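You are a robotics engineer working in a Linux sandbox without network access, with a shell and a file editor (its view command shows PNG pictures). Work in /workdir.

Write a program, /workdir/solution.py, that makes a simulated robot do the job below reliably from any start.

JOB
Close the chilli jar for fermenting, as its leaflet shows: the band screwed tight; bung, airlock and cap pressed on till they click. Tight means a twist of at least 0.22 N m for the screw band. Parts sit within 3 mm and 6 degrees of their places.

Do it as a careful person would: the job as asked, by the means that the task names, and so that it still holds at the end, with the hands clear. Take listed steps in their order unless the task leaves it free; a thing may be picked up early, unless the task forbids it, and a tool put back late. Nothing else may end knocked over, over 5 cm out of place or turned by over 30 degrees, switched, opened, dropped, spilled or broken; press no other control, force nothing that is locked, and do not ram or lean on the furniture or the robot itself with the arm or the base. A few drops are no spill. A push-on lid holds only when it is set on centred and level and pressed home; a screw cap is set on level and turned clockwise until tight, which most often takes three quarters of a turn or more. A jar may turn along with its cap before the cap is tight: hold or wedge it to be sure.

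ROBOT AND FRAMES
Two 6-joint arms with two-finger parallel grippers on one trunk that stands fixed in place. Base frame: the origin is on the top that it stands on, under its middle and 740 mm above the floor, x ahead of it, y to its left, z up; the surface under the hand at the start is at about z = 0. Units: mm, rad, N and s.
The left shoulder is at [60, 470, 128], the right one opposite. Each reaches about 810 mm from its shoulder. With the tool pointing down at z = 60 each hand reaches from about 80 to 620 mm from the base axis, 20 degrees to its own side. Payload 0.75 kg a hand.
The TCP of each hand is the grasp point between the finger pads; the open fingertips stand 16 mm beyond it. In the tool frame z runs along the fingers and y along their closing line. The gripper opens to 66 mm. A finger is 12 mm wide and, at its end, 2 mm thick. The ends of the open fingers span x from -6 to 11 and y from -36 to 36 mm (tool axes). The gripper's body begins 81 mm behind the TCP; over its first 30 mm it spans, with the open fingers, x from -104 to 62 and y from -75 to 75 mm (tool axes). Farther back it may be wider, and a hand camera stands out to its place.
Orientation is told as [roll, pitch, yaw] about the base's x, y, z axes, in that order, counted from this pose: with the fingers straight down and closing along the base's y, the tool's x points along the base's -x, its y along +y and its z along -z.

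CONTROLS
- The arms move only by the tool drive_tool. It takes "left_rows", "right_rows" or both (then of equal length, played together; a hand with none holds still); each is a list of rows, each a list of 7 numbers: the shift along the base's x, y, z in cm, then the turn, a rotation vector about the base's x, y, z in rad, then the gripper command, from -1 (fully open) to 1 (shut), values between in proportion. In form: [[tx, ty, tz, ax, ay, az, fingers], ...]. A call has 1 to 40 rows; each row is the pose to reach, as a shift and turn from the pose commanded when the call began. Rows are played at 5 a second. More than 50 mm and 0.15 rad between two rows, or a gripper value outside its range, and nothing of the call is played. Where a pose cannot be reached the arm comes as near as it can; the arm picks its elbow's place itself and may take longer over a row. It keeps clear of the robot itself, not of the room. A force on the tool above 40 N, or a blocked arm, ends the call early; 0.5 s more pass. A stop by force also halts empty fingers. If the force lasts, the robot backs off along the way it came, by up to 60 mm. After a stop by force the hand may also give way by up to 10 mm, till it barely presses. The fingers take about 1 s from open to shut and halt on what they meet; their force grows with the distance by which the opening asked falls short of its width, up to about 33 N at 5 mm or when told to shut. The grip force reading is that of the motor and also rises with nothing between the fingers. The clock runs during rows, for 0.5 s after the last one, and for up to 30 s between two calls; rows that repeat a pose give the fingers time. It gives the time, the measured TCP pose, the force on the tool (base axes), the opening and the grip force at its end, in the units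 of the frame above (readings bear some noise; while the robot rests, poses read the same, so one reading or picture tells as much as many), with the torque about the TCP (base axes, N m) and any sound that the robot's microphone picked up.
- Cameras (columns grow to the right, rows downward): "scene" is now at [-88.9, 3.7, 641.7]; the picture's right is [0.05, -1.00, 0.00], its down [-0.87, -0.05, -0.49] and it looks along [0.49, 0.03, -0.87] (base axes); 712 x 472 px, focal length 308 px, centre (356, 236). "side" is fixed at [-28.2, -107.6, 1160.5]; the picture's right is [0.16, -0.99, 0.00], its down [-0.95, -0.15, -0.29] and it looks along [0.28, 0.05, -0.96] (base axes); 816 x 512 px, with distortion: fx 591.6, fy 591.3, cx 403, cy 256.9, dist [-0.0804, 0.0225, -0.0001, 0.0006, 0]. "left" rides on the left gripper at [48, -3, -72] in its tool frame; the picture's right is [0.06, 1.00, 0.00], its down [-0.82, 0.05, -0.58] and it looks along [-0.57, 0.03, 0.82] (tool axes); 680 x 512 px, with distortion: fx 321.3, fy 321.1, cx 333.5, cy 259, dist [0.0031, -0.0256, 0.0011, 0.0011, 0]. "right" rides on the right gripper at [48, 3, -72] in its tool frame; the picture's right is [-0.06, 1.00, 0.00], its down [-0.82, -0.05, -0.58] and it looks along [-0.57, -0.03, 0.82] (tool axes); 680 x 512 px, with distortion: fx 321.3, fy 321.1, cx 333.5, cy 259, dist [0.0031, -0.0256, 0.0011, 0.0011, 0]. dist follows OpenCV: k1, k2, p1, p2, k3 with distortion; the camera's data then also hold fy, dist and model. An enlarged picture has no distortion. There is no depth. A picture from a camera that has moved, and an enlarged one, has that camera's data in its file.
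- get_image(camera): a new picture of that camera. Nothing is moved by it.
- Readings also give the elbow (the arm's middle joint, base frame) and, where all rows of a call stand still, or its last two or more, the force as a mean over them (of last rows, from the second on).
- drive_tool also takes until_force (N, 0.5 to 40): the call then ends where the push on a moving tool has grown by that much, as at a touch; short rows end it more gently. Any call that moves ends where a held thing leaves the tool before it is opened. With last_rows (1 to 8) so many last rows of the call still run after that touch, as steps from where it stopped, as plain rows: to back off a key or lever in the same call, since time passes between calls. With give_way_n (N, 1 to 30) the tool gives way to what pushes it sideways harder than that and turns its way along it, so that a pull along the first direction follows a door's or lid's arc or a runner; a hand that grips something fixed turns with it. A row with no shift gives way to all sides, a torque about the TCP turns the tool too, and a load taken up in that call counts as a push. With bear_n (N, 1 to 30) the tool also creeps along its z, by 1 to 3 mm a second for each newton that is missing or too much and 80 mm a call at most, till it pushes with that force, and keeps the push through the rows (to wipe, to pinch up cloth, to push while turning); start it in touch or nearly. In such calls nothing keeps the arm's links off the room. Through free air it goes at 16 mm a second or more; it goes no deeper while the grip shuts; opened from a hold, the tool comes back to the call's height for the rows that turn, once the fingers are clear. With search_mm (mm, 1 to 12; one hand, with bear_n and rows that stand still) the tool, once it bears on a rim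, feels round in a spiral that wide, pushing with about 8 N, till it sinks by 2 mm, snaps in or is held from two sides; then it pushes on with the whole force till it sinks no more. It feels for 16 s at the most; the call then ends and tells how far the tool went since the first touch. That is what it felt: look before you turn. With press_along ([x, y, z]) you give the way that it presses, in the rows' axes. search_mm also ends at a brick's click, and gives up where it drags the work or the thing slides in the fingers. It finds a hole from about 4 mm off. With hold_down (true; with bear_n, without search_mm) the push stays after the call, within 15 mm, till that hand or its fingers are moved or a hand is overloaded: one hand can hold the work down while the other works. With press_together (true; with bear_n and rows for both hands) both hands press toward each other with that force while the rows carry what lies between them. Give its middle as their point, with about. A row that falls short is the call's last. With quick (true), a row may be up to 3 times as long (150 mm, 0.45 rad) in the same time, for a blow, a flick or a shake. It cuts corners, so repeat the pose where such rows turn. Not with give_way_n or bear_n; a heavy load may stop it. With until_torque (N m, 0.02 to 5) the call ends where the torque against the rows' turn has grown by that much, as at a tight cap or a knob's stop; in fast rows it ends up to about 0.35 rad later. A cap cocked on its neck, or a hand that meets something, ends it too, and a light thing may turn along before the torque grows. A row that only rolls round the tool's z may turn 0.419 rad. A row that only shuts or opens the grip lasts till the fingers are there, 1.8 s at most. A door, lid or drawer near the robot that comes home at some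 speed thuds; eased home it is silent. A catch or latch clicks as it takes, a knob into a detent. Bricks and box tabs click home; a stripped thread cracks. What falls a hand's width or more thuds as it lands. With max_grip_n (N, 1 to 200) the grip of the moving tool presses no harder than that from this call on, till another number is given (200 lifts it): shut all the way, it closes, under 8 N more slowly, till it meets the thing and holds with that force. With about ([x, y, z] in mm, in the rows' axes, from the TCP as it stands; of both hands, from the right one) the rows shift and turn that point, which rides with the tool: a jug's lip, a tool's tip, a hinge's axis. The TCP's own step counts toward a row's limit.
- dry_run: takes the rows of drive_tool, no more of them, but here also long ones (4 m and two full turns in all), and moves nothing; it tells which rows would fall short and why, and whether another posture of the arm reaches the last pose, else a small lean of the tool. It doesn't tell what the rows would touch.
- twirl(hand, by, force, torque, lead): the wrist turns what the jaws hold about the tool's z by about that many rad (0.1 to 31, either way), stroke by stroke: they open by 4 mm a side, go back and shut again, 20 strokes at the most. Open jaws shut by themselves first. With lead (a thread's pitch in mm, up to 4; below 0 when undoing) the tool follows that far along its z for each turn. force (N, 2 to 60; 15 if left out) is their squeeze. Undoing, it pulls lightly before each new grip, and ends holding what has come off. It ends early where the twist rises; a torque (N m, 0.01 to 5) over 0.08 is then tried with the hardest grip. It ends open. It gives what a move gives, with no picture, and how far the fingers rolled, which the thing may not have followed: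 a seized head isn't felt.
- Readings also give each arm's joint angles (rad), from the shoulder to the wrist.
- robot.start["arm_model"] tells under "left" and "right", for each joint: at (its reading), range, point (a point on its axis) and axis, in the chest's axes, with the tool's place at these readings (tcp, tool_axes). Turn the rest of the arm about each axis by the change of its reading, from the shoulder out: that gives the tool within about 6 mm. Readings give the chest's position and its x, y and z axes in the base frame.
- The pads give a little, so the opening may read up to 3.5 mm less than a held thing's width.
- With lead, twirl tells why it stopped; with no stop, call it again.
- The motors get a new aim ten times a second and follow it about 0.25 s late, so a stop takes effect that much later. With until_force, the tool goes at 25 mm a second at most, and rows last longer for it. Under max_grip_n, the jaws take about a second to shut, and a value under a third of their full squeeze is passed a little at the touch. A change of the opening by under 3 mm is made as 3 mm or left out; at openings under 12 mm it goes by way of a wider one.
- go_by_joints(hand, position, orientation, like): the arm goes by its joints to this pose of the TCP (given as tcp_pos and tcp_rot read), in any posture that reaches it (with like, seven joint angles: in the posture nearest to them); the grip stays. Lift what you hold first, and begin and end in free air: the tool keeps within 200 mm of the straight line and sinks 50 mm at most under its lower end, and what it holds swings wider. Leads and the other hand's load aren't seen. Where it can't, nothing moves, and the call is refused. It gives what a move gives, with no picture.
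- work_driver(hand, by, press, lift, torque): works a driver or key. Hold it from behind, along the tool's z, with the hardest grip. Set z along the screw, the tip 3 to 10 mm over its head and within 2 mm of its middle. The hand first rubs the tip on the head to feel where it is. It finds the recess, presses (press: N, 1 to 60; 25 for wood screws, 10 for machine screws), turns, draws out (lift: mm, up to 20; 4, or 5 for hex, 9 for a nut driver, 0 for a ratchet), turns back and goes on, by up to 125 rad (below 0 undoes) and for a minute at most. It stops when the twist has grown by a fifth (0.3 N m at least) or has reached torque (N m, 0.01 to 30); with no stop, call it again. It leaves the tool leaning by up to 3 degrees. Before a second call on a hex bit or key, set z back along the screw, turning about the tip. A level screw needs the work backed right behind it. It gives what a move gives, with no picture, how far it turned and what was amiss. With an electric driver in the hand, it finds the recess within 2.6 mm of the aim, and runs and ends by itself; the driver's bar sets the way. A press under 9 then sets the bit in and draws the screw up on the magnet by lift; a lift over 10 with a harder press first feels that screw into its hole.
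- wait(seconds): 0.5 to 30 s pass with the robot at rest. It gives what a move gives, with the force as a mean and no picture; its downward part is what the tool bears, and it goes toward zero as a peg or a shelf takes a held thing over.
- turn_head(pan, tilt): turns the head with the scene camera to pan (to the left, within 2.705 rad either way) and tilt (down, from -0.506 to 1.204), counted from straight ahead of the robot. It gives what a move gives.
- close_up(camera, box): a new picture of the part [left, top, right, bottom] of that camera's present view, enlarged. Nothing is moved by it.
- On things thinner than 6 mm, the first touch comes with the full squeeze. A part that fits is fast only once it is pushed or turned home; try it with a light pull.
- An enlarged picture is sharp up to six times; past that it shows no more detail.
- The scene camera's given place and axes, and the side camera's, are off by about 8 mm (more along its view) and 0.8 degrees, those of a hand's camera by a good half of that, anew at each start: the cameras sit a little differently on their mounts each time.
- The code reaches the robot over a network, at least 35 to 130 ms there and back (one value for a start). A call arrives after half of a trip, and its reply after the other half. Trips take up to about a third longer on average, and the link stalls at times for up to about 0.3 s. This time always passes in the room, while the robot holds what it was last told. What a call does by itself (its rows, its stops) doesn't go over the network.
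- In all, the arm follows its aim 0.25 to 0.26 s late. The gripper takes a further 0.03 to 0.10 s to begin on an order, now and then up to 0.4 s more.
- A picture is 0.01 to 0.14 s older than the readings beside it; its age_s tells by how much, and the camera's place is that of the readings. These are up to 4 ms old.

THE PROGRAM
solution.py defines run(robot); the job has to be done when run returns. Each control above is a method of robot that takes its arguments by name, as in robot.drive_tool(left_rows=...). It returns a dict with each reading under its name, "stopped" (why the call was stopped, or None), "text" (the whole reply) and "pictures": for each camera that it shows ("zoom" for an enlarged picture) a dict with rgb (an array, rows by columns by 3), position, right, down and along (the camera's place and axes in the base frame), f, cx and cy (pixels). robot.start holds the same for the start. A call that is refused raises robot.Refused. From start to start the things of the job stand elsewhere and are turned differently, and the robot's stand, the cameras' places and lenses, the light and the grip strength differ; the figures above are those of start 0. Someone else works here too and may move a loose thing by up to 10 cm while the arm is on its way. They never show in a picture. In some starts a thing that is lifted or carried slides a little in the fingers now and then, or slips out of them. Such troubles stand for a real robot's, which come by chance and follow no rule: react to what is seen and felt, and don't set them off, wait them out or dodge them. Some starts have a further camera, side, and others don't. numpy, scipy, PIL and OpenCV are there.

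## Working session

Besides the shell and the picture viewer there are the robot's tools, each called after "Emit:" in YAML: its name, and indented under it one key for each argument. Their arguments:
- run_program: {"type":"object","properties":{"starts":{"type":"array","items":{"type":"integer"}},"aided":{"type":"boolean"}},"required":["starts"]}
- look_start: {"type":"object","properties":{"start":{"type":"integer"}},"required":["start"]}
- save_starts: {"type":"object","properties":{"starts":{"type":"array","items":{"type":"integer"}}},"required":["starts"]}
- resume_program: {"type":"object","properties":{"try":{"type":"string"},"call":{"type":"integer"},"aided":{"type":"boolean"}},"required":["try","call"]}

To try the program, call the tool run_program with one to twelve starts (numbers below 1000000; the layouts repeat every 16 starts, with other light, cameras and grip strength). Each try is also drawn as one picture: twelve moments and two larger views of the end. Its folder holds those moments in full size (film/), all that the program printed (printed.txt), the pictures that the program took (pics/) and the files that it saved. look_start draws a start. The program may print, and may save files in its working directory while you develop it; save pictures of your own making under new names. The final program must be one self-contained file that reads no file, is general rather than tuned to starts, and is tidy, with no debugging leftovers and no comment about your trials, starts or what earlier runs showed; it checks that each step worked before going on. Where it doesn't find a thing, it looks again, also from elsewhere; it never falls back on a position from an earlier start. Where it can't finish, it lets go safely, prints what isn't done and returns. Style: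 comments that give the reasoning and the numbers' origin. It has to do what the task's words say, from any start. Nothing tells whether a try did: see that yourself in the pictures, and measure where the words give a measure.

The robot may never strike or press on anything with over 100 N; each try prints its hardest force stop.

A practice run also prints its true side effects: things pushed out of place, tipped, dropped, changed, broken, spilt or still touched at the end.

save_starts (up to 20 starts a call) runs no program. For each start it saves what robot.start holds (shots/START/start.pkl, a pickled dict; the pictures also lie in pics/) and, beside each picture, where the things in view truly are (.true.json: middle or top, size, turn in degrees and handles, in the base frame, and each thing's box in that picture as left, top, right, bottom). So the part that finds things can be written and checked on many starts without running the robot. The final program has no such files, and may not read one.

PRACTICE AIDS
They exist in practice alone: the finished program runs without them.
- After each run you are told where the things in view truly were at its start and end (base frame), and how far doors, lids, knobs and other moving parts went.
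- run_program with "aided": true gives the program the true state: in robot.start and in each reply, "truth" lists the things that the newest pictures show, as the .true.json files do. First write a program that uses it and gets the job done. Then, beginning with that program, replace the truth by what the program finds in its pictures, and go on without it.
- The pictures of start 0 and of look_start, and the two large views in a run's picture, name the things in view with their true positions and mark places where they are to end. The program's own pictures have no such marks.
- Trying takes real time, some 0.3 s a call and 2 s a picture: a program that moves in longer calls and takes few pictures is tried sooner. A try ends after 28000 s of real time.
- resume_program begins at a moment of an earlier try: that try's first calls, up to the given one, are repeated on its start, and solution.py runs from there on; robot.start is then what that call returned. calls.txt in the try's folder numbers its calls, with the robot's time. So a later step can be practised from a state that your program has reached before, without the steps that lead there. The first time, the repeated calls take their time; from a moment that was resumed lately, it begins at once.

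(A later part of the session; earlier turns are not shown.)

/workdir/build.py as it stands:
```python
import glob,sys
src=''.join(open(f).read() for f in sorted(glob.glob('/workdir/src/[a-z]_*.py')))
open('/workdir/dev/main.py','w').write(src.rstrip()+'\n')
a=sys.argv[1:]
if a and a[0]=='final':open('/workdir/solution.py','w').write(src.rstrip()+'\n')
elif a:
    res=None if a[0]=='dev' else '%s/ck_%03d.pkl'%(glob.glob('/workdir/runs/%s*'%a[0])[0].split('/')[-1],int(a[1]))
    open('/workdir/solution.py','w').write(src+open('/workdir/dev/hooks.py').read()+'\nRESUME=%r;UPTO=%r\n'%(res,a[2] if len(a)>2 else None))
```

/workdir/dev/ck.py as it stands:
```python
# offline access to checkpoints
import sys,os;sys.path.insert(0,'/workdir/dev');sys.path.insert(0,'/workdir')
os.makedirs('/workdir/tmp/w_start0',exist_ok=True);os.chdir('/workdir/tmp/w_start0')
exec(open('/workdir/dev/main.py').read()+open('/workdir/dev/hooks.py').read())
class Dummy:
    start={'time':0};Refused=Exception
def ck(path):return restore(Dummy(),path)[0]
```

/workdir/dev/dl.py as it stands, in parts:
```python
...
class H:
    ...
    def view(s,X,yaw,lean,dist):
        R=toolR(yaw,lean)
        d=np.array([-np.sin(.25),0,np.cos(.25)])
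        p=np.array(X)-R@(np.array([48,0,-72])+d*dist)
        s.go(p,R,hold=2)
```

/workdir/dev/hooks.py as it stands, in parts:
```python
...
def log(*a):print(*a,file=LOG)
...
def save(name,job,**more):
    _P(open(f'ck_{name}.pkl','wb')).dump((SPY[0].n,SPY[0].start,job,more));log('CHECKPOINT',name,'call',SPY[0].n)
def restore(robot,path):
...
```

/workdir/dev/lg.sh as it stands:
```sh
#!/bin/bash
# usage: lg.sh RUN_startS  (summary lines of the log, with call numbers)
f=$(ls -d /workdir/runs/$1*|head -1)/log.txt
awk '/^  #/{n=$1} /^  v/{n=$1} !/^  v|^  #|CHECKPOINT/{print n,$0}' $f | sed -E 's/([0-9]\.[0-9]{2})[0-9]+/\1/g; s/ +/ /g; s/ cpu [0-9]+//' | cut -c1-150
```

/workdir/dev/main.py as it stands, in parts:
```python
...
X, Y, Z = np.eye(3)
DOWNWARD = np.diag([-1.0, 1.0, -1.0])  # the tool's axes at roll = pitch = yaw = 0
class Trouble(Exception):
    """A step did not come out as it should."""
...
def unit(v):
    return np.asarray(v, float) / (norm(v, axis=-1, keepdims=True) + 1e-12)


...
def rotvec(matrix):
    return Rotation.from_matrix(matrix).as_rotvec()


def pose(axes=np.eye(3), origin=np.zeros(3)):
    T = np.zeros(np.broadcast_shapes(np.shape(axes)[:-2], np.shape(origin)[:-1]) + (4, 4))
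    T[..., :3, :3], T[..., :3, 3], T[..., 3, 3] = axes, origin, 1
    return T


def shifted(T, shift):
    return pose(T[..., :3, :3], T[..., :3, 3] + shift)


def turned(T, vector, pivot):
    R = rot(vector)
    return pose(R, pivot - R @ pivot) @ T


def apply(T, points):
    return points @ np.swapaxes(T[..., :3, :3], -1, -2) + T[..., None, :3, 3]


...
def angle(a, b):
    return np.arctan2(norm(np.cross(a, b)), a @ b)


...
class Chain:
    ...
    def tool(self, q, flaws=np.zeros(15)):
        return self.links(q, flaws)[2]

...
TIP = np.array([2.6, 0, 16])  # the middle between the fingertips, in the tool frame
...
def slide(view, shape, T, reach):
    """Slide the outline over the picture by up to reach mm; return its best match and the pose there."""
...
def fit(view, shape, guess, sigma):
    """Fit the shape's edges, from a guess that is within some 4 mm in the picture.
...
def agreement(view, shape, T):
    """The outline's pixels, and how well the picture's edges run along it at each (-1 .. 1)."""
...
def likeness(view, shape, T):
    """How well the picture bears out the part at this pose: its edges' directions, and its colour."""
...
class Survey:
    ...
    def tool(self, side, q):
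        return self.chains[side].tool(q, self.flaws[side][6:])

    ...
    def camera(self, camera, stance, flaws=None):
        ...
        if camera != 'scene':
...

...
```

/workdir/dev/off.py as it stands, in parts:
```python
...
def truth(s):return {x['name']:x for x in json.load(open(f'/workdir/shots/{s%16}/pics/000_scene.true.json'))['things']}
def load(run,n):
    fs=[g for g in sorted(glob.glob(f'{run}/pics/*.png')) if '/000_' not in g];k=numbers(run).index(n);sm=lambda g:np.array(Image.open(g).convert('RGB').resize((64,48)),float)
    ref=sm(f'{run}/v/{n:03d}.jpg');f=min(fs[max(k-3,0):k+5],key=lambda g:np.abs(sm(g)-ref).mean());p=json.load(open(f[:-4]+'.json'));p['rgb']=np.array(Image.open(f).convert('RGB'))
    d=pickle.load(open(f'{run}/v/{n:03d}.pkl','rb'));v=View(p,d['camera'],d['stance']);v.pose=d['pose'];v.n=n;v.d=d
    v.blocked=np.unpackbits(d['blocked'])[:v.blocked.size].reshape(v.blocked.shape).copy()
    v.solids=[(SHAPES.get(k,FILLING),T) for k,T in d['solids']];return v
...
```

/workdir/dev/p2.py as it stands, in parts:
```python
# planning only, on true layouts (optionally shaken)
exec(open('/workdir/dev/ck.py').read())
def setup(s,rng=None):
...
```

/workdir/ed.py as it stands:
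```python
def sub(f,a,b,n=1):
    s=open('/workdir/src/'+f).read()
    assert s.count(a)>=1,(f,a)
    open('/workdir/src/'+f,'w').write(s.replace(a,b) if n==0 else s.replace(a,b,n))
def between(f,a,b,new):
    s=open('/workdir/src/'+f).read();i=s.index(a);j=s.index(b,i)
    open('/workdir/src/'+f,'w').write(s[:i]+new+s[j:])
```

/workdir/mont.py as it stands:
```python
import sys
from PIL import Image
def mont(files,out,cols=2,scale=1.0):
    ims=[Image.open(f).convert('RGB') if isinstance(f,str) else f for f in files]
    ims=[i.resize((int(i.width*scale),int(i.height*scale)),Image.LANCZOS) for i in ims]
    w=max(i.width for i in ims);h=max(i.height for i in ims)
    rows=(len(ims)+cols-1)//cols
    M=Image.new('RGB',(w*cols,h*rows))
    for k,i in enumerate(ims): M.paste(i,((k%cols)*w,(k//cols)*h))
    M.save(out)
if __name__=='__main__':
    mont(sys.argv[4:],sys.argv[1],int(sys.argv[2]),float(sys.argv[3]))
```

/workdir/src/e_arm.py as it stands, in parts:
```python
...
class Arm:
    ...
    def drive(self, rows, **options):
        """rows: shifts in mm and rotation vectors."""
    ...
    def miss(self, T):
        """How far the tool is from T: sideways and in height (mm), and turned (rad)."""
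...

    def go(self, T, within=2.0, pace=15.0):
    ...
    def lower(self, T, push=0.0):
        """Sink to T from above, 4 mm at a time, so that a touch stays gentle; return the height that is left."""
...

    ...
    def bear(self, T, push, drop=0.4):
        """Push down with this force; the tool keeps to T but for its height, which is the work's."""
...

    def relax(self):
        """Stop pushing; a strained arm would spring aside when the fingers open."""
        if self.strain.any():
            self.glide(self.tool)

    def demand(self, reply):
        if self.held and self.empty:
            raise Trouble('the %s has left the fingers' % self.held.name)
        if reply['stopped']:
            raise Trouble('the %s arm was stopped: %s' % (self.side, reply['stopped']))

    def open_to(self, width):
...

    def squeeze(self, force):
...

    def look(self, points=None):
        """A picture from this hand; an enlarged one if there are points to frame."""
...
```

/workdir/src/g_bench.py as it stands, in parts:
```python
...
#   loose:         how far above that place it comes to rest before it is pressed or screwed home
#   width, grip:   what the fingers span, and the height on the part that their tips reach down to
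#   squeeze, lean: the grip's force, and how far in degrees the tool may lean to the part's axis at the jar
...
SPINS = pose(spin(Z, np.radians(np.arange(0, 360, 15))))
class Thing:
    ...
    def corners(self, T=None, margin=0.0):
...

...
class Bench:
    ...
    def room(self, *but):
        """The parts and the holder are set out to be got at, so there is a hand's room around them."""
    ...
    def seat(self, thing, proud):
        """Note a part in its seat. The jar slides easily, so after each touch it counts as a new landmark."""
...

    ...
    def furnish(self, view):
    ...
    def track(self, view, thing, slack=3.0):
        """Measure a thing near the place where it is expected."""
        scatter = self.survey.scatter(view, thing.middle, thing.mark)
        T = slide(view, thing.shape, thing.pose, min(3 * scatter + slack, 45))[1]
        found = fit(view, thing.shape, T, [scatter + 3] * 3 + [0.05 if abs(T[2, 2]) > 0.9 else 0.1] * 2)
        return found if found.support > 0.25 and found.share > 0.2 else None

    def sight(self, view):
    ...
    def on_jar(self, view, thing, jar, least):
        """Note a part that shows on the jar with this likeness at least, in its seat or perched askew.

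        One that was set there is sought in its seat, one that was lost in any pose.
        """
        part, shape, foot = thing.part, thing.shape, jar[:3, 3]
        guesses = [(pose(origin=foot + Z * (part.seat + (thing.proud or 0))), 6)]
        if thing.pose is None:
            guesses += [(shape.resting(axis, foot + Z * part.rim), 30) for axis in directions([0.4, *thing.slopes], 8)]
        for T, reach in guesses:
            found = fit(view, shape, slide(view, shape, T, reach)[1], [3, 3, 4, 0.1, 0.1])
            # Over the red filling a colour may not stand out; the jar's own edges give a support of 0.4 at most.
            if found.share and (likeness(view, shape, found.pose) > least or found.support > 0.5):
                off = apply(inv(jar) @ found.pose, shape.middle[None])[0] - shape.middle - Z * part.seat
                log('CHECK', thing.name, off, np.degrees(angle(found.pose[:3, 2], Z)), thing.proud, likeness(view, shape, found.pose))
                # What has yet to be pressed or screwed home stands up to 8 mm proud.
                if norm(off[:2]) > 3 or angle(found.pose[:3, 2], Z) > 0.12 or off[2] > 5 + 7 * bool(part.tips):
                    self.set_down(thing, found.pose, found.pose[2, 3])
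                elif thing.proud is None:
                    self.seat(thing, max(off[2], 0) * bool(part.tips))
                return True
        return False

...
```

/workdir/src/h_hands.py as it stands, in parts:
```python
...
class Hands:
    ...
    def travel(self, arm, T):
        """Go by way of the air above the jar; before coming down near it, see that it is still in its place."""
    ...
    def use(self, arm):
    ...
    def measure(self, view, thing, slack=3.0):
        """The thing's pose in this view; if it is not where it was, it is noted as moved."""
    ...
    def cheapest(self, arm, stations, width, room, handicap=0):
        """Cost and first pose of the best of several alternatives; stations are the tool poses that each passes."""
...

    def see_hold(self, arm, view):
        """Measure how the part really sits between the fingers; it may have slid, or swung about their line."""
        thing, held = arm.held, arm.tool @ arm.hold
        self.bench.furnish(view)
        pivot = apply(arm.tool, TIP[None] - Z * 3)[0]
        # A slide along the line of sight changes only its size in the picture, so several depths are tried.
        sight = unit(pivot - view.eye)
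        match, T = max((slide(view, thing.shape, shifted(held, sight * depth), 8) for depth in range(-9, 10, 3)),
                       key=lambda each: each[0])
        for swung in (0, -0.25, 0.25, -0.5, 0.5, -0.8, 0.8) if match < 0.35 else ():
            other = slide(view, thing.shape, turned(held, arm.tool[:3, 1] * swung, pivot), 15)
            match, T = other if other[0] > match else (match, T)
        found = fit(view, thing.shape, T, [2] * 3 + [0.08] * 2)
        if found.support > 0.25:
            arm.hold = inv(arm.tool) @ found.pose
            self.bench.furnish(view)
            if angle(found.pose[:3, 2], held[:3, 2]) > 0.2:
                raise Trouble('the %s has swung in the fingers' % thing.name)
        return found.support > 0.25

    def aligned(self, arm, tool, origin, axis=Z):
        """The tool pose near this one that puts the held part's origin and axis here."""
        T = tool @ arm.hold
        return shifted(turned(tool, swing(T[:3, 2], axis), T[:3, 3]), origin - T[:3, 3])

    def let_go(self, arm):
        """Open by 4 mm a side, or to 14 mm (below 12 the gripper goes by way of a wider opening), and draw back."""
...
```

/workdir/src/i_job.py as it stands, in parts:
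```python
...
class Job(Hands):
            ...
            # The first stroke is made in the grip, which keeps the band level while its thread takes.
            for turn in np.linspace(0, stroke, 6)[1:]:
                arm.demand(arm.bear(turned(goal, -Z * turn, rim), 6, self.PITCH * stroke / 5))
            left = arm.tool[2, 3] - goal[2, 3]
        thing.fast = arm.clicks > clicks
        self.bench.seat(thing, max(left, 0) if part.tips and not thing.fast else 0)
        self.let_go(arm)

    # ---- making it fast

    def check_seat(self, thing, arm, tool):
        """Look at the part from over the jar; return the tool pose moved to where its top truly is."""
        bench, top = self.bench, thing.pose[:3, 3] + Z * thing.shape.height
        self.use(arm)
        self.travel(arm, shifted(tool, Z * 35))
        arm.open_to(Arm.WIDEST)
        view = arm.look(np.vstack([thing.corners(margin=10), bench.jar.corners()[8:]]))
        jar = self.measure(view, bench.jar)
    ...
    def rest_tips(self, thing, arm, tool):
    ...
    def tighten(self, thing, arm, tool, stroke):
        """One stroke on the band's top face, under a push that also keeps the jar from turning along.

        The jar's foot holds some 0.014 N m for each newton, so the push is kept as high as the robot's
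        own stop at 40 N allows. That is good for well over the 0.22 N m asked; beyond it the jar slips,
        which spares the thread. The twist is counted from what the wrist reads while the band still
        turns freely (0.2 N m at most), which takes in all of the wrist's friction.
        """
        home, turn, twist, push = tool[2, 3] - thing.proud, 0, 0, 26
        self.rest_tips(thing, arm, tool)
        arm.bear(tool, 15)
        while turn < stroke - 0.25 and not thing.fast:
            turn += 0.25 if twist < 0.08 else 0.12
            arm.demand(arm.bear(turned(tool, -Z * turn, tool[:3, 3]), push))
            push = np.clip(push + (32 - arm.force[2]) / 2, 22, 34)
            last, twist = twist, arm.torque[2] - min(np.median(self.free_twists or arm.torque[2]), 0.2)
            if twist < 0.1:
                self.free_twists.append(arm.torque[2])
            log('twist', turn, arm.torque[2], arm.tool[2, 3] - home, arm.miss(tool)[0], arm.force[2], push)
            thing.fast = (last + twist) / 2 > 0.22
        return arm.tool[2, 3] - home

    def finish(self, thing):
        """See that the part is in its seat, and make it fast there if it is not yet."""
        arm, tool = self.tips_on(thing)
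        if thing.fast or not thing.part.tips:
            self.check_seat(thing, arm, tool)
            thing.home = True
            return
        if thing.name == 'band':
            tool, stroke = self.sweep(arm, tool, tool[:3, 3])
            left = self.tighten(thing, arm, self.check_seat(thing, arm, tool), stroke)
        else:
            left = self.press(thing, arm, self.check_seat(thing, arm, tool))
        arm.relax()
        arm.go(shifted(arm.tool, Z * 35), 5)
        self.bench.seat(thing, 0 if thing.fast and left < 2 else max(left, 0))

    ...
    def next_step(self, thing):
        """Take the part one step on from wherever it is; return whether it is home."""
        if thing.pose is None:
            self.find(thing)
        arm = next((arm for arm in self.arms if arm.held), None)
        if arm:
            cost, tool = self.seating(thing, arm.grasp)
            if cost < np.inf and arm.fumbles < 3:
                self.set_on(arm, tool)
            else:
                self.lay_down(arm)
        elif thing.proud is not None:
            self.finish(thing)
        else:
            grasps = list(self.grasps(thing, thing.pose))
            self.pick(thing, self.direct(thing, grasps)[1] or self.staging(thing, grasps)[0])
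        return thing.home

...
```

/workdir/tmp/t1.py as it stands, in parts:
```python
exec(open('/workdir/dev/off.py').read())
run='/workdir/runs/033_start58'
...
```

```bash
cd /workdir && cat > tmp/t2.py <<'E'
exec(open('/workdir/dev/ck.py').read())
import glob
src=open('/workdir/dev/off.py').read();exec(src[src.index('def load'):])
for run in sorted(glob.glob('/workdir/runs/03[034]_start*')):
    L=open(run+'/log.txt').read().split('\n');c=None;first=False
    for i,l in enumerate(L):
        if l.startswith('CHECKPOINT'):c=l.split()[1];first=True
        if (l.startswith('HOLD airlock') or 'airlock has swung' in l) and first:
            first=False
            n=int(re.match(r'\s+v(\d+)',L[i-1]).group(1))
            job=ck(os.path.basename(run)+f'/ck_{c}.pkl');arm=next((a for a in job.arms if a.held),None)
            if not arm:continue
            v=load(run,n);sh=arm.held.shape;v.solids=[]
            v.pose=job.survey.camera(v.camera,v.stance);tool=job.survey.tool(v.camera,v.stance);held=tool@arm.hold
            pivot=apply(tool,TIP[None]-Z*3)[0];sight=unit(pivot-v.eye)
            m,T=max((slide(v,sh,shifted(held,sight*d),8) for d in range(-9,10,3)),key=lambda e:e[0])
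            f=fit(v,sh,T,[2]*3+[.08]*2);s=f'{os.path.basename(run)} v{n} m {m:.2f} sup {f.support:.2f} ag {agreement(v,sh,f.pose)[1].mean():.2f} tilt {np.degrees(angle(f.pose[:3,2],held[:3,2])):.0f} d {(inv(held)@f.pose)[:3,3].round(1)} |'
            for sw in (-.25,.25,-.5,.5,-.8,.8):
                m,T=slide(v,sh,turned(held,tool[:3,1]*sw,pivot),15);f=fit(v,sh,T,[2]*3+[.08]*2)
                s+=f' {m:.2f}/{f.support:.2f}'
            print(s)
E
python3 tmp/t2.py
```

```text
030_start48 v363 m 0.57 sup 0.50 ag 0.65 tilt 1 d [-0.4 -0.   1.4] | 0.27/0.18 0.27/0.18 0.29/0.19 0.18/0.16 0.31/0.15 0.17/0.14
030_start49 v445 m 0.69 sup 0.65 ag 0.75 tilt 1 d [-0.  -0.1  0.5] | 0.38/0.26 0.47/0.28 0.32/0.24 0.34/0.25 0.33/0.20 0.20/0.13
030_start49 v451 m 0.80 sup 0.68 ag 0.80 tilt 0 d [-0.3 -0.  -0.1] | 0.39/0.25 0.39/0.35 0.36/0.29 0.33/0.24 0.29/0.22 0.21/0.15
030_start49 v457 m 0.85 sup 0.65 ag 0.84 tilt 0 d [-0.1 -0.  -0.1] | 0.42/0.31 0.41/0.29 0.38/0.27 0.34/0.25 0.26/0.23 0.25/0.17
030_start49 v466 m 0.84 sup 0.60 ag 0.84 tilt 0 d [ 0.1  0.  -0. ] | 0.40/0.19 0.41/0.23 0.39/0.24 0.34/0.21 0.33/0.18 0.21/0.13
030_start49 v494 m 0.61 sup 0.57 ag 0.60 tilt 1 d [ 0.5 -0.1 -1.4] | 0.40/0.34 0.37/0.30 0.26/0.21 0.28/0.20 0.17/0.18 0.23/0.16
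030_start49 v502 m 0.65 sup 0.60 ag 0.62 tilt 0 d [ 0.1 -0.1 -0.1] | 0.46/0.28 0.32/0.29 0.22/0.15 0.26/0.14 0.20/0.16 0.22/0.19
030_start49 v509 m 0.76 sup 0.69 ag 0.72 tilt 0 d [-0.4 -0.  -0.1] | 0.51/0.33 0.46/0.34 0.42/0.34 0.31/0.15 0.28/0.20 0.25/0.18
030_start49 v518 m 0.84 sup 0.71 ag 0.83 tilt 0 d [ 0.   0.  -0.1] | 0.52/0.32 0.53/0.30 0.29/0.22 0.27/0.17 0.36/0.23 0.24/0.14
030_start49 v556 m 0.34 sup 0.41 ag 0.36 tilt 0 d [ 0.7 -0.2  0.1] | 0.26/0.19 0.27/0.28 0.30/0.17 0.29/0.23 0.16/0.16 0.17/0.21
030_start49 v564 m 0.38 sup 0.45 ag 0.41 tilt 0 d [-0.1  0.  -0.1] | 0.37/0.27 0.24/0.25 0.27/0.25 0.24/0.16 0.14/0.17 0.18/0.06
030_start49 v574 m 0.47 sup 0.46 ag 0.49 tilt 0 d [-0.2  0.  -0.2] | 0.40/0.27 0.26/0.17 0.28/0.17 0.26/0.18 0.24/0.15 0.31/0.08
030_start49 v583 m 0.58 sup 0.53 ag 0.60 tilt 0 d [-0.2 -0.  -0.1] | 0.39/0.23 0.35/0.20 0.39/0.24 0.26/0.12 0.22/0.19 0.28/0.12
030_start49 v617 m 0.57 sup 0.44 ag 0.61 tilt 0 d [ 2.2 -0.4  0.8] | 0.26/0.18 0.30/0.15 0.26/0.10 0.21/0.10 0.31/0.16 0.11/0.16
030_start49 v629 m 0.68 sup 0.48 ag 0.65 tilt 0 d [-0.   0.   0.1] | 0.28/0.18 0.32/0.17 0.27/0.15 0.25/0.13 0.33/0.15 0.11/0.09
030_start50 v459 m 0.34 sup 0.35 ag 0.32 tilt 0 d [ 9.8 -1.4  0.3] | 0.27/0.29 0.27/0.28 0.20/0.27 0.23/0.24 0.19/0.15 0.29/0.22
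030_start50 v465 m 0.43 sup 0.41 ag 0.46 tilt 2 d [-4.5 -4.6  5.2] | 0.39/0.41 0.31/0.38 0.43/0.41 0.22/0.28 0.32/0.35 0.23/0.28
030_start50 v471 m 0.44 sup 0.35 ag 0.42 tilt 1 d [-4.1 -1.3 -3.1] | 0.45/0.41 0.34/0.39 0.49/0.38 0.27/0.31 0.29/0.33 0.24/0.25
030_start50 v479 m 0.59 sup 0.56 ag 0.64 tilt 1 d [1.4 1.1 0.5] | 0.31/0.28 0.38/0.24 0.20/0.18 0.24/0.17 0.24/0.20 0.25/0.12
030_start50 v514 m 0.36 sup 0.45 ag 0.28 tilt 1 d [0.6 0.2 4. ] | 0.28/0.28 0.20/0.40 0.26/0.29 0.21/0.26 0.21/0.25 0.26/0.10
030_start50 v521 m 0.40 sup 0.50 ag 0.42 tilt 0 d [ 0.2 -0.2 -0.2] | 0.32/0.31 0.23/0.27 0.23/0.22 0.24/0.29 0.16/0.20 0.21/0.03
030_start50 v528 m 0.32 sup 0.43 ag 0.40 tilt 1 d [ 3.  -0.3 -1. ] | 0.25/0.27 0.22/0.26 0.23/0.20 0.23/0.28 0.16/0.20 0.24/0.29
030_start50 v536 m 0.62 sup 0.60 ag 0.67 tilt 1 d [ 1.   0.2 -0.2] | 0.36/0.32 0.31/0.21 0.26/0.19 0.23/0.09 0.17/0.10 0.21/0.06
030_start50 v570 m 0.60 sup 0.51 ag 0.67 tilt 0 d [ 2.1 -0.2 -1.9] | 0.25/0.18 0.33/0.22 0.28/0.19 0.22/0.15 0.31/0.17 0.16/0.14
030_start50 v591 m 0.77 sup 0.51 ag 0.71 tilt 0 d [-0.1 -0.1 -0.3] | 0.29/0.18 0.31/0.20 0.20/0.14 0.26/0.15 0.32/0.17 0.20/0.17
030_start50 v613 m 0.57 sup 0.56 ag 0.69 tilt 2 d [-2.   0.  -3.7] | 0.26/0.12 0.42/0.28 0.21/0.14 0.32/0.17 0.30/0.15 0.21/0.11
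030_start50 v636 m 0.63 sup 0.46 ag 0.64 tilt 0 d [ 0.  -0.1 -0.1] | 0.25/0.18 0.24/0.17 0.20/0.08 0.16/0.12 0.25/0.17 0.41/0.10
030_start50 v669 m 0.28 sup 0.46 ag 0.26 tilt 1 d [-1.2 -0.4  0.1] | 0.17/0.19 0.21/0.24 0.27/0.26 0.24/0.21 0.19/0.16 0.27/0.24
030_start50 v676 m 0.33 sup 0.39 ag 0.27 tilt 1 d [5.8 0.7 2.8] | 0.33/0.37 0.24/0.35 0.25/0.29 0.24/0.34 0.21/0.19 0.24/0.08
030_start51 v362 m 0.58 sup 0.46 ag 0.56 tilt 0 d [ 1.1  0.2 -0. ] | 0.21/0.12 0.31/0.20 0.30/0.20 0.22/0.12 0.29/0.17 0.13/0.13
030_start51 v378 m 0.60 sup 0.48 ag 0.58 tilt 0 d [-0.1 -0.   0.1] | 0.21/0.13 0.31/0.20 0.38/0.21 0.25/0.11 0.21/0.12 0.13/0.11
030_start51 v395 m 0.63 sup 0.46 ag 0.59 tilt 0 d [-0.2 -0.2  0.1] | 0.22/0.14 0.31/0.20 0.26/0.18 0.21/0.15 0.31/0.21 0.19/0.15
033_start56 v455 m 0.56 sup 0.42 ag 0.54 tilt 0 d [-0.3 -0.2  0.8] | 0.21/0.12 0.29/0.19 0.31/0.21 0.21/0.12 0.26/0.16 0.17/0.12
033_start61 v335 m 0.62 sup 0.54 ag 0.66 tilt 0 d [ 3.5 -0.2 -1.6] | 0.24/0.22 0.35/0.20 0.23/0.20 0.21/0.11 0.34/0.22 0.20/0.14
033_start62 v346 m 0.55 sup 0.50 ag 0.51 tilt 1 d [-1.2  1.  -0.9] | 0.36/0.31 0.43/0.26 0.26/0.20 0.37/0.21 0.20/0.18 0.24/0.12
033_start63 v400 m 0.65 sup 0.51 ag 0.70 tilt 1 d [ 1.  -0.   0.4] | 0.41/0.19 0.38/0.14 0.24/0.13 0.19/0.15 0.36/0.18 0.22/0.10
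033_start69 v521 m 0.56 sup 0.42 ag 0.52 tilt 0 d [-0.3  0.2  0.3] | 0.43/0.25 0.29/0.18 0.35/0.28 0.22/0.19 0.24/0.19 0.20/0.34
034_start52 v344 m 0.60 sup 0.45 ag 0.60 tilt 0 d [ 0.2 -0.1  0.7] | 0.57/0.33 0.37/0.23 0.44/0.27 0.34/0.19 0.29/0.23 0.16/0.12
034_start54 v374 m 0.51 sup 0.41 ag 0.46 tilt 1 d [-4.6  2.5 -1.4] | 0.35/0.34 0.24/0.29 0.21/0.28 0.25/0.23 0.16/0.22 0.21/0.23
034_start54 v401 m 0.58 sup 0.51 ag 0.57 tilt 0 d [ 8.  -1.5  0.8] | 0.44/0.33 0.35/0.22 0.31/0.18 0.29/0.17 0.20/0.13 0.31/0.12
034_start57 v379 m 0.33 sup 0.37 ag 0.26 tilt 3 d [ 5.7 -2.4  3. ] | 0.35/0.34 0.22/0.25 0.39/0.32 0.21/0.21 0.28/0.46 0.18/0.28
034_start57 v385 m 0.43 sup 0.17 ag 0.33 tilt 2 d [-3.1 -0.2  0.6] | 0.29/0.13 0.55/0.26 0.27/0.11 0.41/0.52 0.29/0.15 0.34/0.20
034_start57 v448 m 0.68 sup 0.53 ag 0.68 tilt 0 d [-0.   0.4  1. ] | 0.46/0.27 0.29/0.30 0.41/0.27 0.19/0.25 0.25/0.20 0.24/0.21
034_start71 v459 m 0.57 sup 0.49 ag 0.75 tilt 2 d [ 1.3 -0.1 -1.2] | 0.32/0.20 0.26/0.20 0.29/0.15 0.23/0.12 0.36/0.19 0.16/0.07
034_start74 v428 m 0.70 sup 0.55 ag 0.65 tilt 1 d [-0.1 -0.4 -0.7] | 0.31/0.26 0.25/0.24 0.27/0.16 0.25/0.17 0.22/0.13 0.13/0.14
```

```bash
cd /workdir && cat > tmp/e.py <<'E'
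from ed import *
between('e_arm.py', "    def relax(", "    def demand(", '''    def relax(self):
        """Bring each aim back to its joint; a strained arm would spring aside when the fingers open."""
        if self.strain.any():
            origin, aim = self.chain.tool(np.array([self.q + self.lead + self.strain, self.q]) - self.DROOP)
            self.lead, self.strain = np.zeros(6), np.zeros(6)
            self.drive(np.outer([0.25, 0.5, 0.75, 1, 1], np.r_[(aim - origin)[:3, 3], rotvec(aim[:3, :3] @ origin[:3, :3].T)]))

''')
between('h_hands.py', "    def see_hold(", "    def aligned(", '''    def see_hold(self, arm, view):
        """Measure how the part really sits between the fingers; it may have slid, or swung about their line."""
        def best_fit(guesses, reach):
            T = max((slide(view, shape, guess, reach) for guess in guesses), key=lambda each: each[0])[1]
            return fit(view, shape, T, [2] * 3 + [0.08] * 2)

        shape, held = arm.held.shape, arm.tool @ arm.hold
        self.bench.furnish(view)
        pivot = apply(arm.tool, TIP[None] - Z * 3)[0]
        # A slide along the line of sight changes only its size in the picture, so several depths are tried.
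        found = best_fit([shifted(held, unit(pivot - view.eye) * depth) for depth in range(-9, 10, 3)], 8)
        if found.support < 0.4:
            swung = max((best_fit([turned(held, arm.tool[:3, 1] * turn, pivot)], 15)
                         for turn in (0, -0.25, 0.25, -0.5, 0.5, -0.8, 0.8)), key=lambda other: other.support)
            # Against a busy background any pose finds edges, so it has to be clearly the better one.
            found = swung if swung.support > found.support + 0.15 else found
        if found.support > 0.25:
            arm.hold = inv(arm.tool) @ found.pose
            self.bench.furnish(view)
            if angle(found.pose[:3, 2], held[:3, 2]) > 0.2:
                raise Trouble('the %s has swung in the fingers' % arm.held.name)
        return found.support > 0.25

''')
sub('g_bench.py', "        return found if found.support > 0.25 and found.share > 0.2 else None\n",
'''        # The clear airlock has faint edges on the mat, but their directions still tell.
        if found.share > 0.2 and (found.support > 0.25 or likeness(view, thing.shape, found.pose) > 0.2):
            return found
''')
between('g_bench.py', "#   width, grip:", "RAILS =", '''#   slack:         how far off the jar's axis it may sit: the task's 3 mm, less a margin where nothing centres it;
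#                  the float is kept within 3 mm by the airlock's wall
#   width, grip:   what the fingers span, and the height on the part that their tips reach down to
#   squeeze, lean: the grip's force, and how far in degrees the tool may lean to the part's axis at the jar
#   waist:         height and diameter at which it is taken when it lies on its side or upside down
#   tips:          the opening that sets both fingertips on its top face, if it has to be pressed or tightened
# The rubber parts squash: the bung is held lightly, and the seal by its wall, so that both stay round.
Part = namedtuple('Part', 'seat rim loose slack width grip squeeze lean waist tips')
PARTS = {
    'weight': Part(80, 106.5, 0, 2.2, 14, 14.5, 20, 0, (5, 37), None),
    'seal': Part(104, 106.5, 0, 2.5, 3.4, 1.5, 10, 0, None, None),
    'insert': Part(104, 108, 0, 3, 26, 10, 20, 20, (6.5, 52), None),
    'band': Part(95, 112, 5, 3, 60, 6, 33, 0, (10, 60), 50),
    'bung': Part(113, 121, 2.5, 3, 23, 10.5, 3, 50, (13, 23), 15),
    'airlock': Part(115, 131, 2, 3, 32, 42, 33, 90, (42, 32), 27),
    'float': Part(138, 181, 0, 6, 20, 30, 12, 50, (22, 20), None),
    'cap': Part(172.5, 181, 2.5, 3, 39, 3.5, 20, 50, (6.5, 39), 24),
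}
''')
sub('g_bench.py', "if norm(off[:2]) > 3 or", "if norm(off[:2]) > part.slack or")
between('i_job.py', "        home, turn, twist, push =", "    def finish(", '''        home, turn, twist, push = tool[2, 3] - thing.proud, 0, 0, 28
        self.rest_tips(thing, arm, tool)
        arm.bear(tool, 15)
        # A jar that slips also wanders off under the hand; then the hand is centred anew.
        while turn < stroke - 0.25 and arm.miss(tool)[0] < 3.5 and not thing.fast:
            turn += 0.25 if twist < 0.08 else 0.12
            arm.demand(arm.bear(turned(tool, -Z * turn, tool[:3, 3]), push))
            last, twist = twist, arm.torque[2] - min(np.median(self.free_twists or arm.torque[2]), 0.2)
            if twist < 0.1:
                self.free_twists.append(arm.torque[2])
            else:
                push = min(push + 2, 33)
            log('twist', turn, arm.torque[2], arm.tool[2, 3] - home, arm.miss(tool)[0], arm.force[2], push)
            thing.fast = (last + twist) / 2 > 0.22
        return arm.tool[2, 3] - home

''')
sub('i_job.py', '''The jar's foot holds some 0.014 N m for each newton, so the push is kept as high as the robot's
        own stop at 40 N allows. That is good for well over the 0.22 N m asked; beyond it the jar slips,
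        which spares the thread. The twist''', '''The jar's foot holds some 0.014 N m for each newton, so 28 to 33 N, short of the robot's own stop
        at 40 N, are good for well over the 0.22 N m asked; beyond that the jar slips, which spares
        the thread. The twist''')
sub('i_job.py', "    # ---- making it fast\n", '''    def centre(self, thing):
        """The weight lies off the middle under the jar's neck: fingers that close about the jar's axis push it there."""
        jar = self.bench.jar
        aside = unit((thing.pose - jar.pose)[:3, 3] * [1, 1, 0])
        knob = jar.pose[:3, 3] + Z * (thing.top - 5)
        tools = shifted(SPINS[np.abs(SPINS[:, :3, 1] @ aside) > 0.9], knob) @ pose(DOWNWARD, -DOWNWARD @ TIP)
        cost, tool, arm = min(((*self.cheapest(arm, [tools, shifted(tools, Z * 35)], 26, self.bench.room(jar, thing)), arm)
                               for arm in self.arms), key=lambda each: each[0])
        if cost == np.inf:
            raise Trouble('neither hand reaches into the jar')
        self.use(arm)
        self.travel(arm, shifted(tool, Z * 35))
        there = apply(self.measure(arm.look(jar.corners()[8:]), jar), Z[None] * knob[2])[0]
        tool = shifted(tool, (there - knob) * [1, 1, 0])
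        arm.open_to(26)  # the fingers then clear the neck by 2 mm
        arm.go(shifted(tool, Z * 14), 0.8)
        arm.lower(tool)
        arm.squeeze(5)
        arm.span = thing.part.width
        self.bench.seat(thing, 0)
        self.let_go(arm)

    # ---- making it fast
''')
sub('i_job.py', '''            self.finish(thing)
        else:
''', '''            self.finish(thing)
        elif thing.perched and thing.top < self.bench.jar.shape.height:
            self.centre(thing)
        else:
''')
E
PYTHONPATH=. python3 tmp/e.py; python3 build.py 034_start59 94 seal; ls runs/034_start59/ck_0*
```

```text
runs/034_start59/ck_048.pkl
runs/034_start59/ck_068.pkl
runs/034_start59/ck_090.pkl
runs/034_start59/ck_094.pkl
```

Emit:
resume_program:
  try: "034_start59"
  call: 94

```text
start 59: the program ran to its end; ended at 382 s after 122 calls; force stops 0; side effects: none; picture: runs/035_start59/film.png
truly, at the start (base frame, mm): chilli jar middle [218.0, 196.0, 53.0], turned -33.0 degrees; stoneware weight middle [409.0, 369.0, 11.0], turned 179.0 degrees; rubber seal middle [240.0, 331.0, 18.0], turned 86.0 degrees; lid insert middle [269.0, -47.0, 9.0], turned -100.0 degrees; airlock float middle [326.0, 196.0, 18.0], turned 116.0 degrees; screw band middle [433.0, 104.0, 10.0], turned -169.0 degrees; rubber bung middle [458.0, 37.0, 9.0], turned -158.0 degrees; airlock middle [194.0, -101.0, 16.0], turned 117.0 degrees; airlock cap middle [331.0, -235.0, 7.0], turned -63.0 degrees; oak stave middle [377.0, -475.0, 49.0], turned 180.0 degrees; oak stave middle [377.0, -437.0, 49.0], turned 180.0 degrees; oak stave middle [377.0, -399.0, 49.0], turned 180.0 degrees; seal rest middle [240.0, 331.0, 8.0], turned 86.0 degrees; oak stave middle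 [423.0, -475.0, 49.0], turned 180.0 degrees; oak stave middle [423.0, -437.0, 49.0], turned 180.0 degrees; oak stave middle [423.0, -399.0, 49.0], turned 180.0 degrees
truly, at the end (base frame, mm): chilli jar middle [216.0, 190.0, 53.0], turned -44.0 degrees; stoneware weight middle [216.0, 188.0, 91.0], turned -162.0 degrees; rubber seal middle [216.0, 190.0, 106.0], turned -124.0 degrees; lid insert middle [269.0, -47.0, 9.0], turned -100.0 degrees; airlock float middle [326.0, 196.0, 18.0], turned 116.0 degrees; screw band middle [433.0, 104.0, 10.0], turned -169.0 degrees; rubber bung middle [458.0, 37.0, 9.0], turned -158.0 degrees; airlock middle [194.0, -101.0, 16.0], turned 117.0 degrees; airlock cap middle [331.0, -235.0, 7.0], turned -63.0 degrees; oak stave middle [377.0, -475.0, 49.0], turned 180.0 degrees; oak stave middle [377.0, -437.0, 49.0], turned 180.0 degrees; oak stave middle [377.0, -399.0, 49.0], turned 180.0 degrees; oak stave middle [423.0, -475.0, 49.0], turned 180.0 degrees; oak stave middle [423.0, -437.0, 49.0], turned 180.0 degrees; oak stave middle [423.0, -399.0, 49.0], turned 180.0 degrees; wing nut middle [260.0, -405.0, 11.0], turned -180.0 degrees
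{'the weight is not in its seat': 1, 'the seal is not in its seat': 1}
```

```bash
cd /workdir; dev/lg.sh 035_start59 | cut -c1-130; grep -a -n "^  #\|weight sup\|jar sup\|CHECK w" runs/035_start59/log.txt | sed -n 1,62p | cut -c1-150
```

```text
 STEP weight t 174.8
#105 LOWER [-0.1 -0.9 1.5]
#109 STEP weight t 200.6
v113 CHECK weight [ 0.37 -2.46 0.22] 0.20 0 0.66
v113 TROUBLE the weight is not in its seat
#114 STEP weight t 209.8
#124 LOWER [ 1.1 -0.8 1.8]
#128 STEP weight t 233.7
v132 CHECK weight [ 0.51 -1.95 0.34] 0.19 0 0.75
v132 STEP seal t 241.3
v132 PICK seal left cost 6.0 lean 0 at [241. 328. 16.] [0. 0. 1.] q [ 0.56 -0.17 2.47 -0.03 0.85 0.08]
#145 LOWER [ 0. -0.2 -0.3]
#147 STEP seal t 264.4
#147 SETON seal q [ 1. -0.01 1.95 -0.03 1.22 -0.54]
v150 HOLD seal True d [ 0.4 -0.3 -1.8] tilt 0.4 w 3.4
v150 AIM [219.4 192.3 106.2] mark [219.8 192.9 -0. ]
v153 HOLD seal True d [-0. 0. 0.1] tilt 0.2 w 3.4
v153 AIM [220. 190.7 106.6] mark [219.9 192.7 -0. ]
#164 LOWER [ 1.3 -1.4 1.1]
#165 NESTLE 1.5 [ 0.7 -0.5 -0.5]
#165 LOWER [ 0.7 -0.5 -0.5]
#168 STEP seal t 295.1
v171 CHECK seal [ 2.37 -1.11 1.05] 5.36 0 0.88
v171 TROUBLE the seal is not in its seat
#172 STEP seal t 300.4
#172 PICK seal left cost 1.8 lean 0 at [218. 190. 105.] [ 0.06 -0.07 1. ] q [ 1.12 0.04 1.89 -0.01 1.32 -2.52]
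#185 LOWER [ 0.6 -0. -0.6]
#187 STEP seal t 329.2
#187 SETON seal q [ 1.02 -0.12 2.08 -0.03 1.2 1.06]
v191 HOLD seal True d [ 0.8 -0.5 -3.8] tilt 6.8 w 3.4
v191 AIM [216.9 189. 106.3] mark [215.9 191.6 -0. ]
v193 HOLD seal True d [-0. 0. 0.1] tilt 0.2 w 3.4
v193 AIM [216.8 189.8 106.2] mark [216. 191.2 0.1]
#202 LOWER [ 0.8 -1.9 4.9]
#203 NESTLE 1.5 [ 0.4 -1.2 5. ]
#205 LOWER [ 0.6 -1.3 4.9]
#206 NESTLE 2.5 [ 0.2 -0.8 5. ]
#208 LOWER [ 0.4 -1. 4.9]
#211 STEP seal t 373.4
v214 CHECK seal [-0.04 0.02 0.02] 0.37 0 0.86
#216 END 381.9
3:  #95 t178 l n12 [ -2.21   0.21 -33.34]  p [223.7, 192.6, 169.5] F [1.1, -1.2, 4.4] T [0.06, -0.03, 0.1] w 66.0 0.0
4:  #96 t180 l n5 [ -2.81   0.22 -22.07]  p [219.7, 193.6, 148.5] F [0.2, -1.1, 2.9] T [0.08, 0.07, 0.1] w 66.0 0.0
5:  v97 jar sup 0.47 sh 0.87 at [219.5 192.8  -0.6] ax [-0.2 -0.3 57.3] d [ 0.2  0.1 -0.9]
7:  #98 t182 l n2 [0. 0. 0.]  p [219.5, 193.7, 148.0] F [1.0, -0.6, 2.6] T [0.09, 0.0, -0.03] w 25.5 0.0
8:  #99 t183 l n3 [  0.84  -0.31 -23.23]  p [219.9, 193.3, 125.8] F [0.0, -2.0, 3.1] T [0.09, 0.0, 0.1] w 25.5 0.0
9:  #100 t184 l n2 [ 2.15 -4.23  4.89]  p [219.7, 192.5, 125.2] F [-3.5, 6.9, -1.8] T [-0.02, -0.07, -0.1] w 25.5 0.1
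10:  #101 t186 l n6 [-1.58  2.86 -8.25]  p [219.9, 190.6, 121.6] F [0.4, -1.2, 3.3] T [0.13, -0.04, -0.07] w 25.5 0.0
11:  #102 t188 l n6 [-0.33 -0.23 -3.54]  p [219.6, 191.5, 117.4] F [1.6, -2.3, 3.1] T [0.09, 0.0, -0.09] w 25.5 0.1
12:  #103 t190 l n6 [-0.03 -0.09 -4.2 ]  p [219.8, 191.0, 114.1] F [-0.3, 0.0, 4.6] T [0.08, -0.02, 0.04] w 25.5 0.0
13:  #104 t192 l n6 [-0.36 -0.22 -1.01]  p [219.9, 191.0, 113.9] F [0.0, -0.6, 8.9] T [-0.05, -0.01, 0.12] w 25.2 0.0
14:  #105 t193 l n6 [-0.33 -0.19  0.  ]  p [219.9, 191.0, 113.9] F [-0.1, 0.1, 8.6] T [0.03, -0.07, 0.04] w 25.2 0.1
16:  #106 t196 l n4 [0. 0. 0.] {'max_grip_n': 5} p [219.1, 191.7, 111.5] F [-0.1, 1.6, 1.8] T [-0.02, -0.08, 0.01] w 13.3 6.6
17:  #107 t197 l n5 [ 1.01 -1.35  3.9 ]  p [219.7, 191.0, 111.6] F [1.3, -4.2, 1.1] T [0.12, 0.06, 0.02] w 13.3 6.5
18:  #108 t199 l n2 [0. 0. 0.]  p [220.2, 190.4, 111.6] F [-0.7, 0.3, 1.8] T [-0.11, -0.02, -0.03] w 22.1 0.1
19:  #109 t201 l n4 [ 0.54 -0.19 45.24]  p [218.3, 193.1, 151.5] F [-0.2, 0.6, -4.9] T [-0.02, -0.06, 0.02] w 22.4 0.1
22:  #110 t204 l n16 [ 6.05  0.6  -3.95]  p [223.7, 192.4, 152.4] F [-3.3, 6.1, -2.4] T [0.07, 0.01, -0.1] w 22.4 0.0
23:  #111 t206 l n6 [0.21 1.46 2.64]  p [224.4, 194.2, 153.5] F [-1.8, 4.2, -2.9] T [-0.05, -0.09, -0.1] w 22.4 0.1
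24:  #112 t208 l n2 [0. 0. 0.]  p [224.4, 194.2, 153.9] F [-2.4, 3.3, -3.4] T [-0.07, -0.06, -0.07] w 66.0 0.1
25:  v113 jar sup 0.35 sh 0.93 at [219.7 192.7  -0.7] ax [ 0.1  0.1 57.3] d [-0.1 -0.4 -0.9]
27:  v113 weight sup 0.57 sh 1.00 at [220.2 190.5  79.6] ax [-0.2  0.  57.3] d [-0.   0.  -0.8]
30:CHECK weight [ 0.37 -2.46  0.22] 0.209718149486412 0 0.6669795609884565
32:  #114 t210 l n4 [-0.33  0.92 43.59]  p [225.5, 193.1, 193.3] F [-0.5, 0.0, -4.7] T [-0.12, 0.02, -0.04] w 66.0 0.0
35:  #115 t212 l n6 [ -0.94   1.7  -28.49]  p [225.7, 193.2, 175.8] F [1.4, -2.0, 3.9] T [0.08, 0.02, -0.11] w 66.0 0.1
36:  #116 t213 l n5 [ -0.93   1.33 -28.3 ]  p [224.1, 194.4, 146.7] F [0.6, -0.7, 3.5] T [0.12, -0.01, -0.13] w 66.0 0.0
37:  v117 jar sup 0.49 sh 0.95 at [219.8 193.2  -0.9] ax [-0.   0.2 57.3] d [ 0.1 -0.4 -1. ]
39:  #118 t217 l n2 [0. 0. 0.]  p [223.7, 195.8, 144.9] F [-1.5, 1.2, 2.1] T [-0.04, -0.11, 0.04] w 26.0 0.0
40:  #119 t218 l n3 [  1.31   0.46 -21.09]  p [224.5, 195.7, 126.6] F [-0.7, -2.4, 3.2] T [0.12, 0.01, 0.04] w 26.0 0.0
41:  #120 t220 l n6 [-0.92 -0.98 -4.  ]  p [225.9, 195.2, 122.2] F [0.8, -0.3, 2.5] T [0.04, 0.13, -0.09] w 26.0 0.1
42:  #121 t222 l n6 [-1.52 -0.94 -4.43]  p [225.9, 194.8, 117.7] F [1.5, -1.5, 3.5] T [0.1, 0.0, 0.0] w 26.0 0.2
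43:  #122 t224 l n6 [-0.2  -0.16 -4.5 ]  p [225.7, 194.6, 114.5] F [0.8, -0.2, 5.9] T [0.08, 0.01, -0.05] w 26.0 0.0
44:  #123 t226 l n6 [-0.   -0.01 -1.2 ]  p [225.7, 194.4, 114.4] F [2.1, -2.1, 8.8] T [-0.03, 0.08, 0.0] w 25.5 0.0
45:  #124 t227 l n6 [ 0.04 -0.07  2.07]  p [225.6, 194.5, 114.3] F [3.1, -0.8, 8.2] T [-0.04, 0.07, -0.07] w 25.7 0.0
47:  #125 t230 l n4 [0. 0. 0.] {'max_grip_n': 5} p [224.7, 193.5, 114.1] F [1.9, -0.5, 5.6] T [0.01, 0.13, -0.03] w 13.3 7.8
48:  #126 t231 l n5 [ 2.41 -2.62  4.39]  p [224.7, 193.5, 114.2] F [-0.2, 2.2, -1.3] T [-0.07, 0.01, 0.0] w 13.3 7.1
49:  #127 t232 l n2 [0. 0. 0.]  p [224.8, 193.4, 114.3] F [-0.9, 4.8, -0.4] T [-0.1, 0.01, -0.09] w 22.1 0.1
50:  #128 t234 l n4 [ 0.15 -0.15 45.31]  p [225.0, 193.5, 153.8] F [0.5, 0.9, -3.7] T [-0.07, 0.06, -0.1] w 22.1 0.1
53:  #129 t238 l n16 [-5.34  0.64 -4.94]  p [221.3, 191.7, 154.1] F [4.3, -6.7, 1.2] T [0.07, 0.11, 0.1] w 22.1 0.1
54:  #130 t239 l n6 [ 3.47 -0.86 -4.52]  p [223.4, 193.5, 149.7] F [-1.6, 4.2, -1.6] T [0.04, 0.08, 0.11] w 22.1 0.0
55:  #131 t241 l n2 [0. 0. 0.]  p [223.7, 193.7, 149.7] F [0.5, -1.1, -0.6] T [-0.06, 0.05, -0.01] w 65.5 0.0
56:  v132 jar sup 0.36 sh 0.96 at [219.9 192.5  -0.7] ax [-0.  -0.3 57.3] d [ 0.1  0.5 -1.3]
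58:  v132 weight sup 0.62 sh 1.00 at [220.3 190.1  79.7] ax [-0.2 -0.1 57.3] d [ 0.  -0.2 -1.2]
61:CHECK weight [ 0.51 -1.95  0.34] 0.19221556293657643 0 0.7558860610847832
65:  #133 t243 l n2 [0. 0. 0.]  p [223.7, 193.7, 149.7] F [0.8, -0.9, 0.1] T [-0.05, 0.04, -0.02] w 65.5 0.1
66:  #134 t246 l n11 [ 35.26 127.66  -5.39]  p [259.3, 316.7, 146.3] F [4.8, -4.6, 1.5] T [0.12, 0.03, -0.1] w 65.5 0.0
67:  #135 t247 l n5 [-2.41 34.26 -3.49]  p [256.3, 350.8, 144.4] F [4.3, -3.6, 1.5] T [-0.03, -0.08, -0.07] w 65.5 0.0
68:  v136 jar sup 0.46 sh 1.00 at [220.2 193.9  -0.8] ax [ 0.2 -1.6 57.3] d [ 0.2  2.5 -0.8]
74:  #137 t249 l n5 [  1.88  -0.28 -44.12]  p [258.3, 349.7, 102.9] F [0.3, -1.2, 3.8] T [0.06, 0.1, -0.1] w 65.5 0.1
78:  #139 t251 l n4 [ -1.15   0.76 -39.66]  p [257.1, 351.8, 63.2] F [-0.2, -0.8, 3.6] T [-0.01, 0.1, -0.03] w 65.5 0.1
81:  #141 t256 l n2 [0. 0. 0.]  p [256.2, 351.8, 61.0] F [-1.1, -1.4, 0.8] T [0.0, -0.12, 0.03] w 22.6 0.0
82:  #142 t256 l n2 [  0.35   1.35 -12.62]  p [257.1, 352.3, 50.4] F [1.2, -1.0, 4.2] T [0.01, 0.08, 0.01] w 22.6 0.1
83:  #143 t258 l n2 [ -0.49  -1.41 -10.62]  p [257.0, 352.2, 39.9] F [1.7, -0.9, 3.4] T [0.1, 0.04, -0.04] w 22.6 0.1
84:  #144 t258 l n2 [-1.02 -2.25 -4.62]  p [257.0, 350.9, 35.4] F [1.2, -0.9, 3.7] T [0.11, 0.06, 0.03] w 22.6 0.1
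85:  #145 t260 l n6 [ 0.14  0.97 -1.61]  p [256.8, 351.2, 33.5] F [0.8, 0.0, 3.2] T [0.03, 0.08, -0.01] w 22.6 0.0
87:  #146 t263 l n4 [0. 0. 0.] {'max_grip_n': 10} p [255.4, 351.3, 32.4] F [0.2, -2.0, 0.7] T [0.03, -0.07, 0.05] w 3.1 10.9
88:  #147 t264 l n6 [ 3.78 -1.24 41.65]  p [255.5, 352.2, 68.2] F [-1.7, -1.0, -4.9] T [0.01, -0.07, -0.04] w 3.1 11.2
92:  #148 t268 l n13 [  -0.38 -134.21   96.43]  p [259.0, 221.1, 162.9] F [-3.1, 5.5, -2.9] T [-0.07, -0.06, 0.09] w 3.4 8.3
93:  #149 t269 l n6 [-13.17 -46.69   6.06]  p [247.1, 174.7, 170.7] F [-3.5, 6.9, -3.2] T [-0.12, 0.02, 0.11] w 3.4 8.8
96:  v150 jar sup 0.39 sh 0.91 at [219.8 192.8  -0.4] ax [-0.2 -0.3 57.3] d [-0.   0.4 -0.8]
99:  #151 t271 l n4 [ -0.41  20.47 -29.71]  p [246.1, 189.0, 141.6] F [4.2, -7.4, 0.2] T [0.16, -0.01, 0.05] w 3.4 8.4
100:  #152 t272 l n2 [ 0.17  3.41 -1.88]  p [245.8, 191.1, 140.0] F [3.6, -6.0, 0.8] T [-0.11, -0.03, -0.05] w 3.4 8.5
103:  v153 jar sup 0.37 sh 0.71 at [220.5 191.3   0.1] ax [-0.3 -0.4 57.3] d [-0.1 -0.2 -0.8]
106:  #154 t274 l n2 [ -0.6   -2.87 -16.43]  p [247.2, 191.0, 128.1] F [1.0, -0.1, 3.0] T [0.05, 0.14, -0.03] w 3.4 8.5
```

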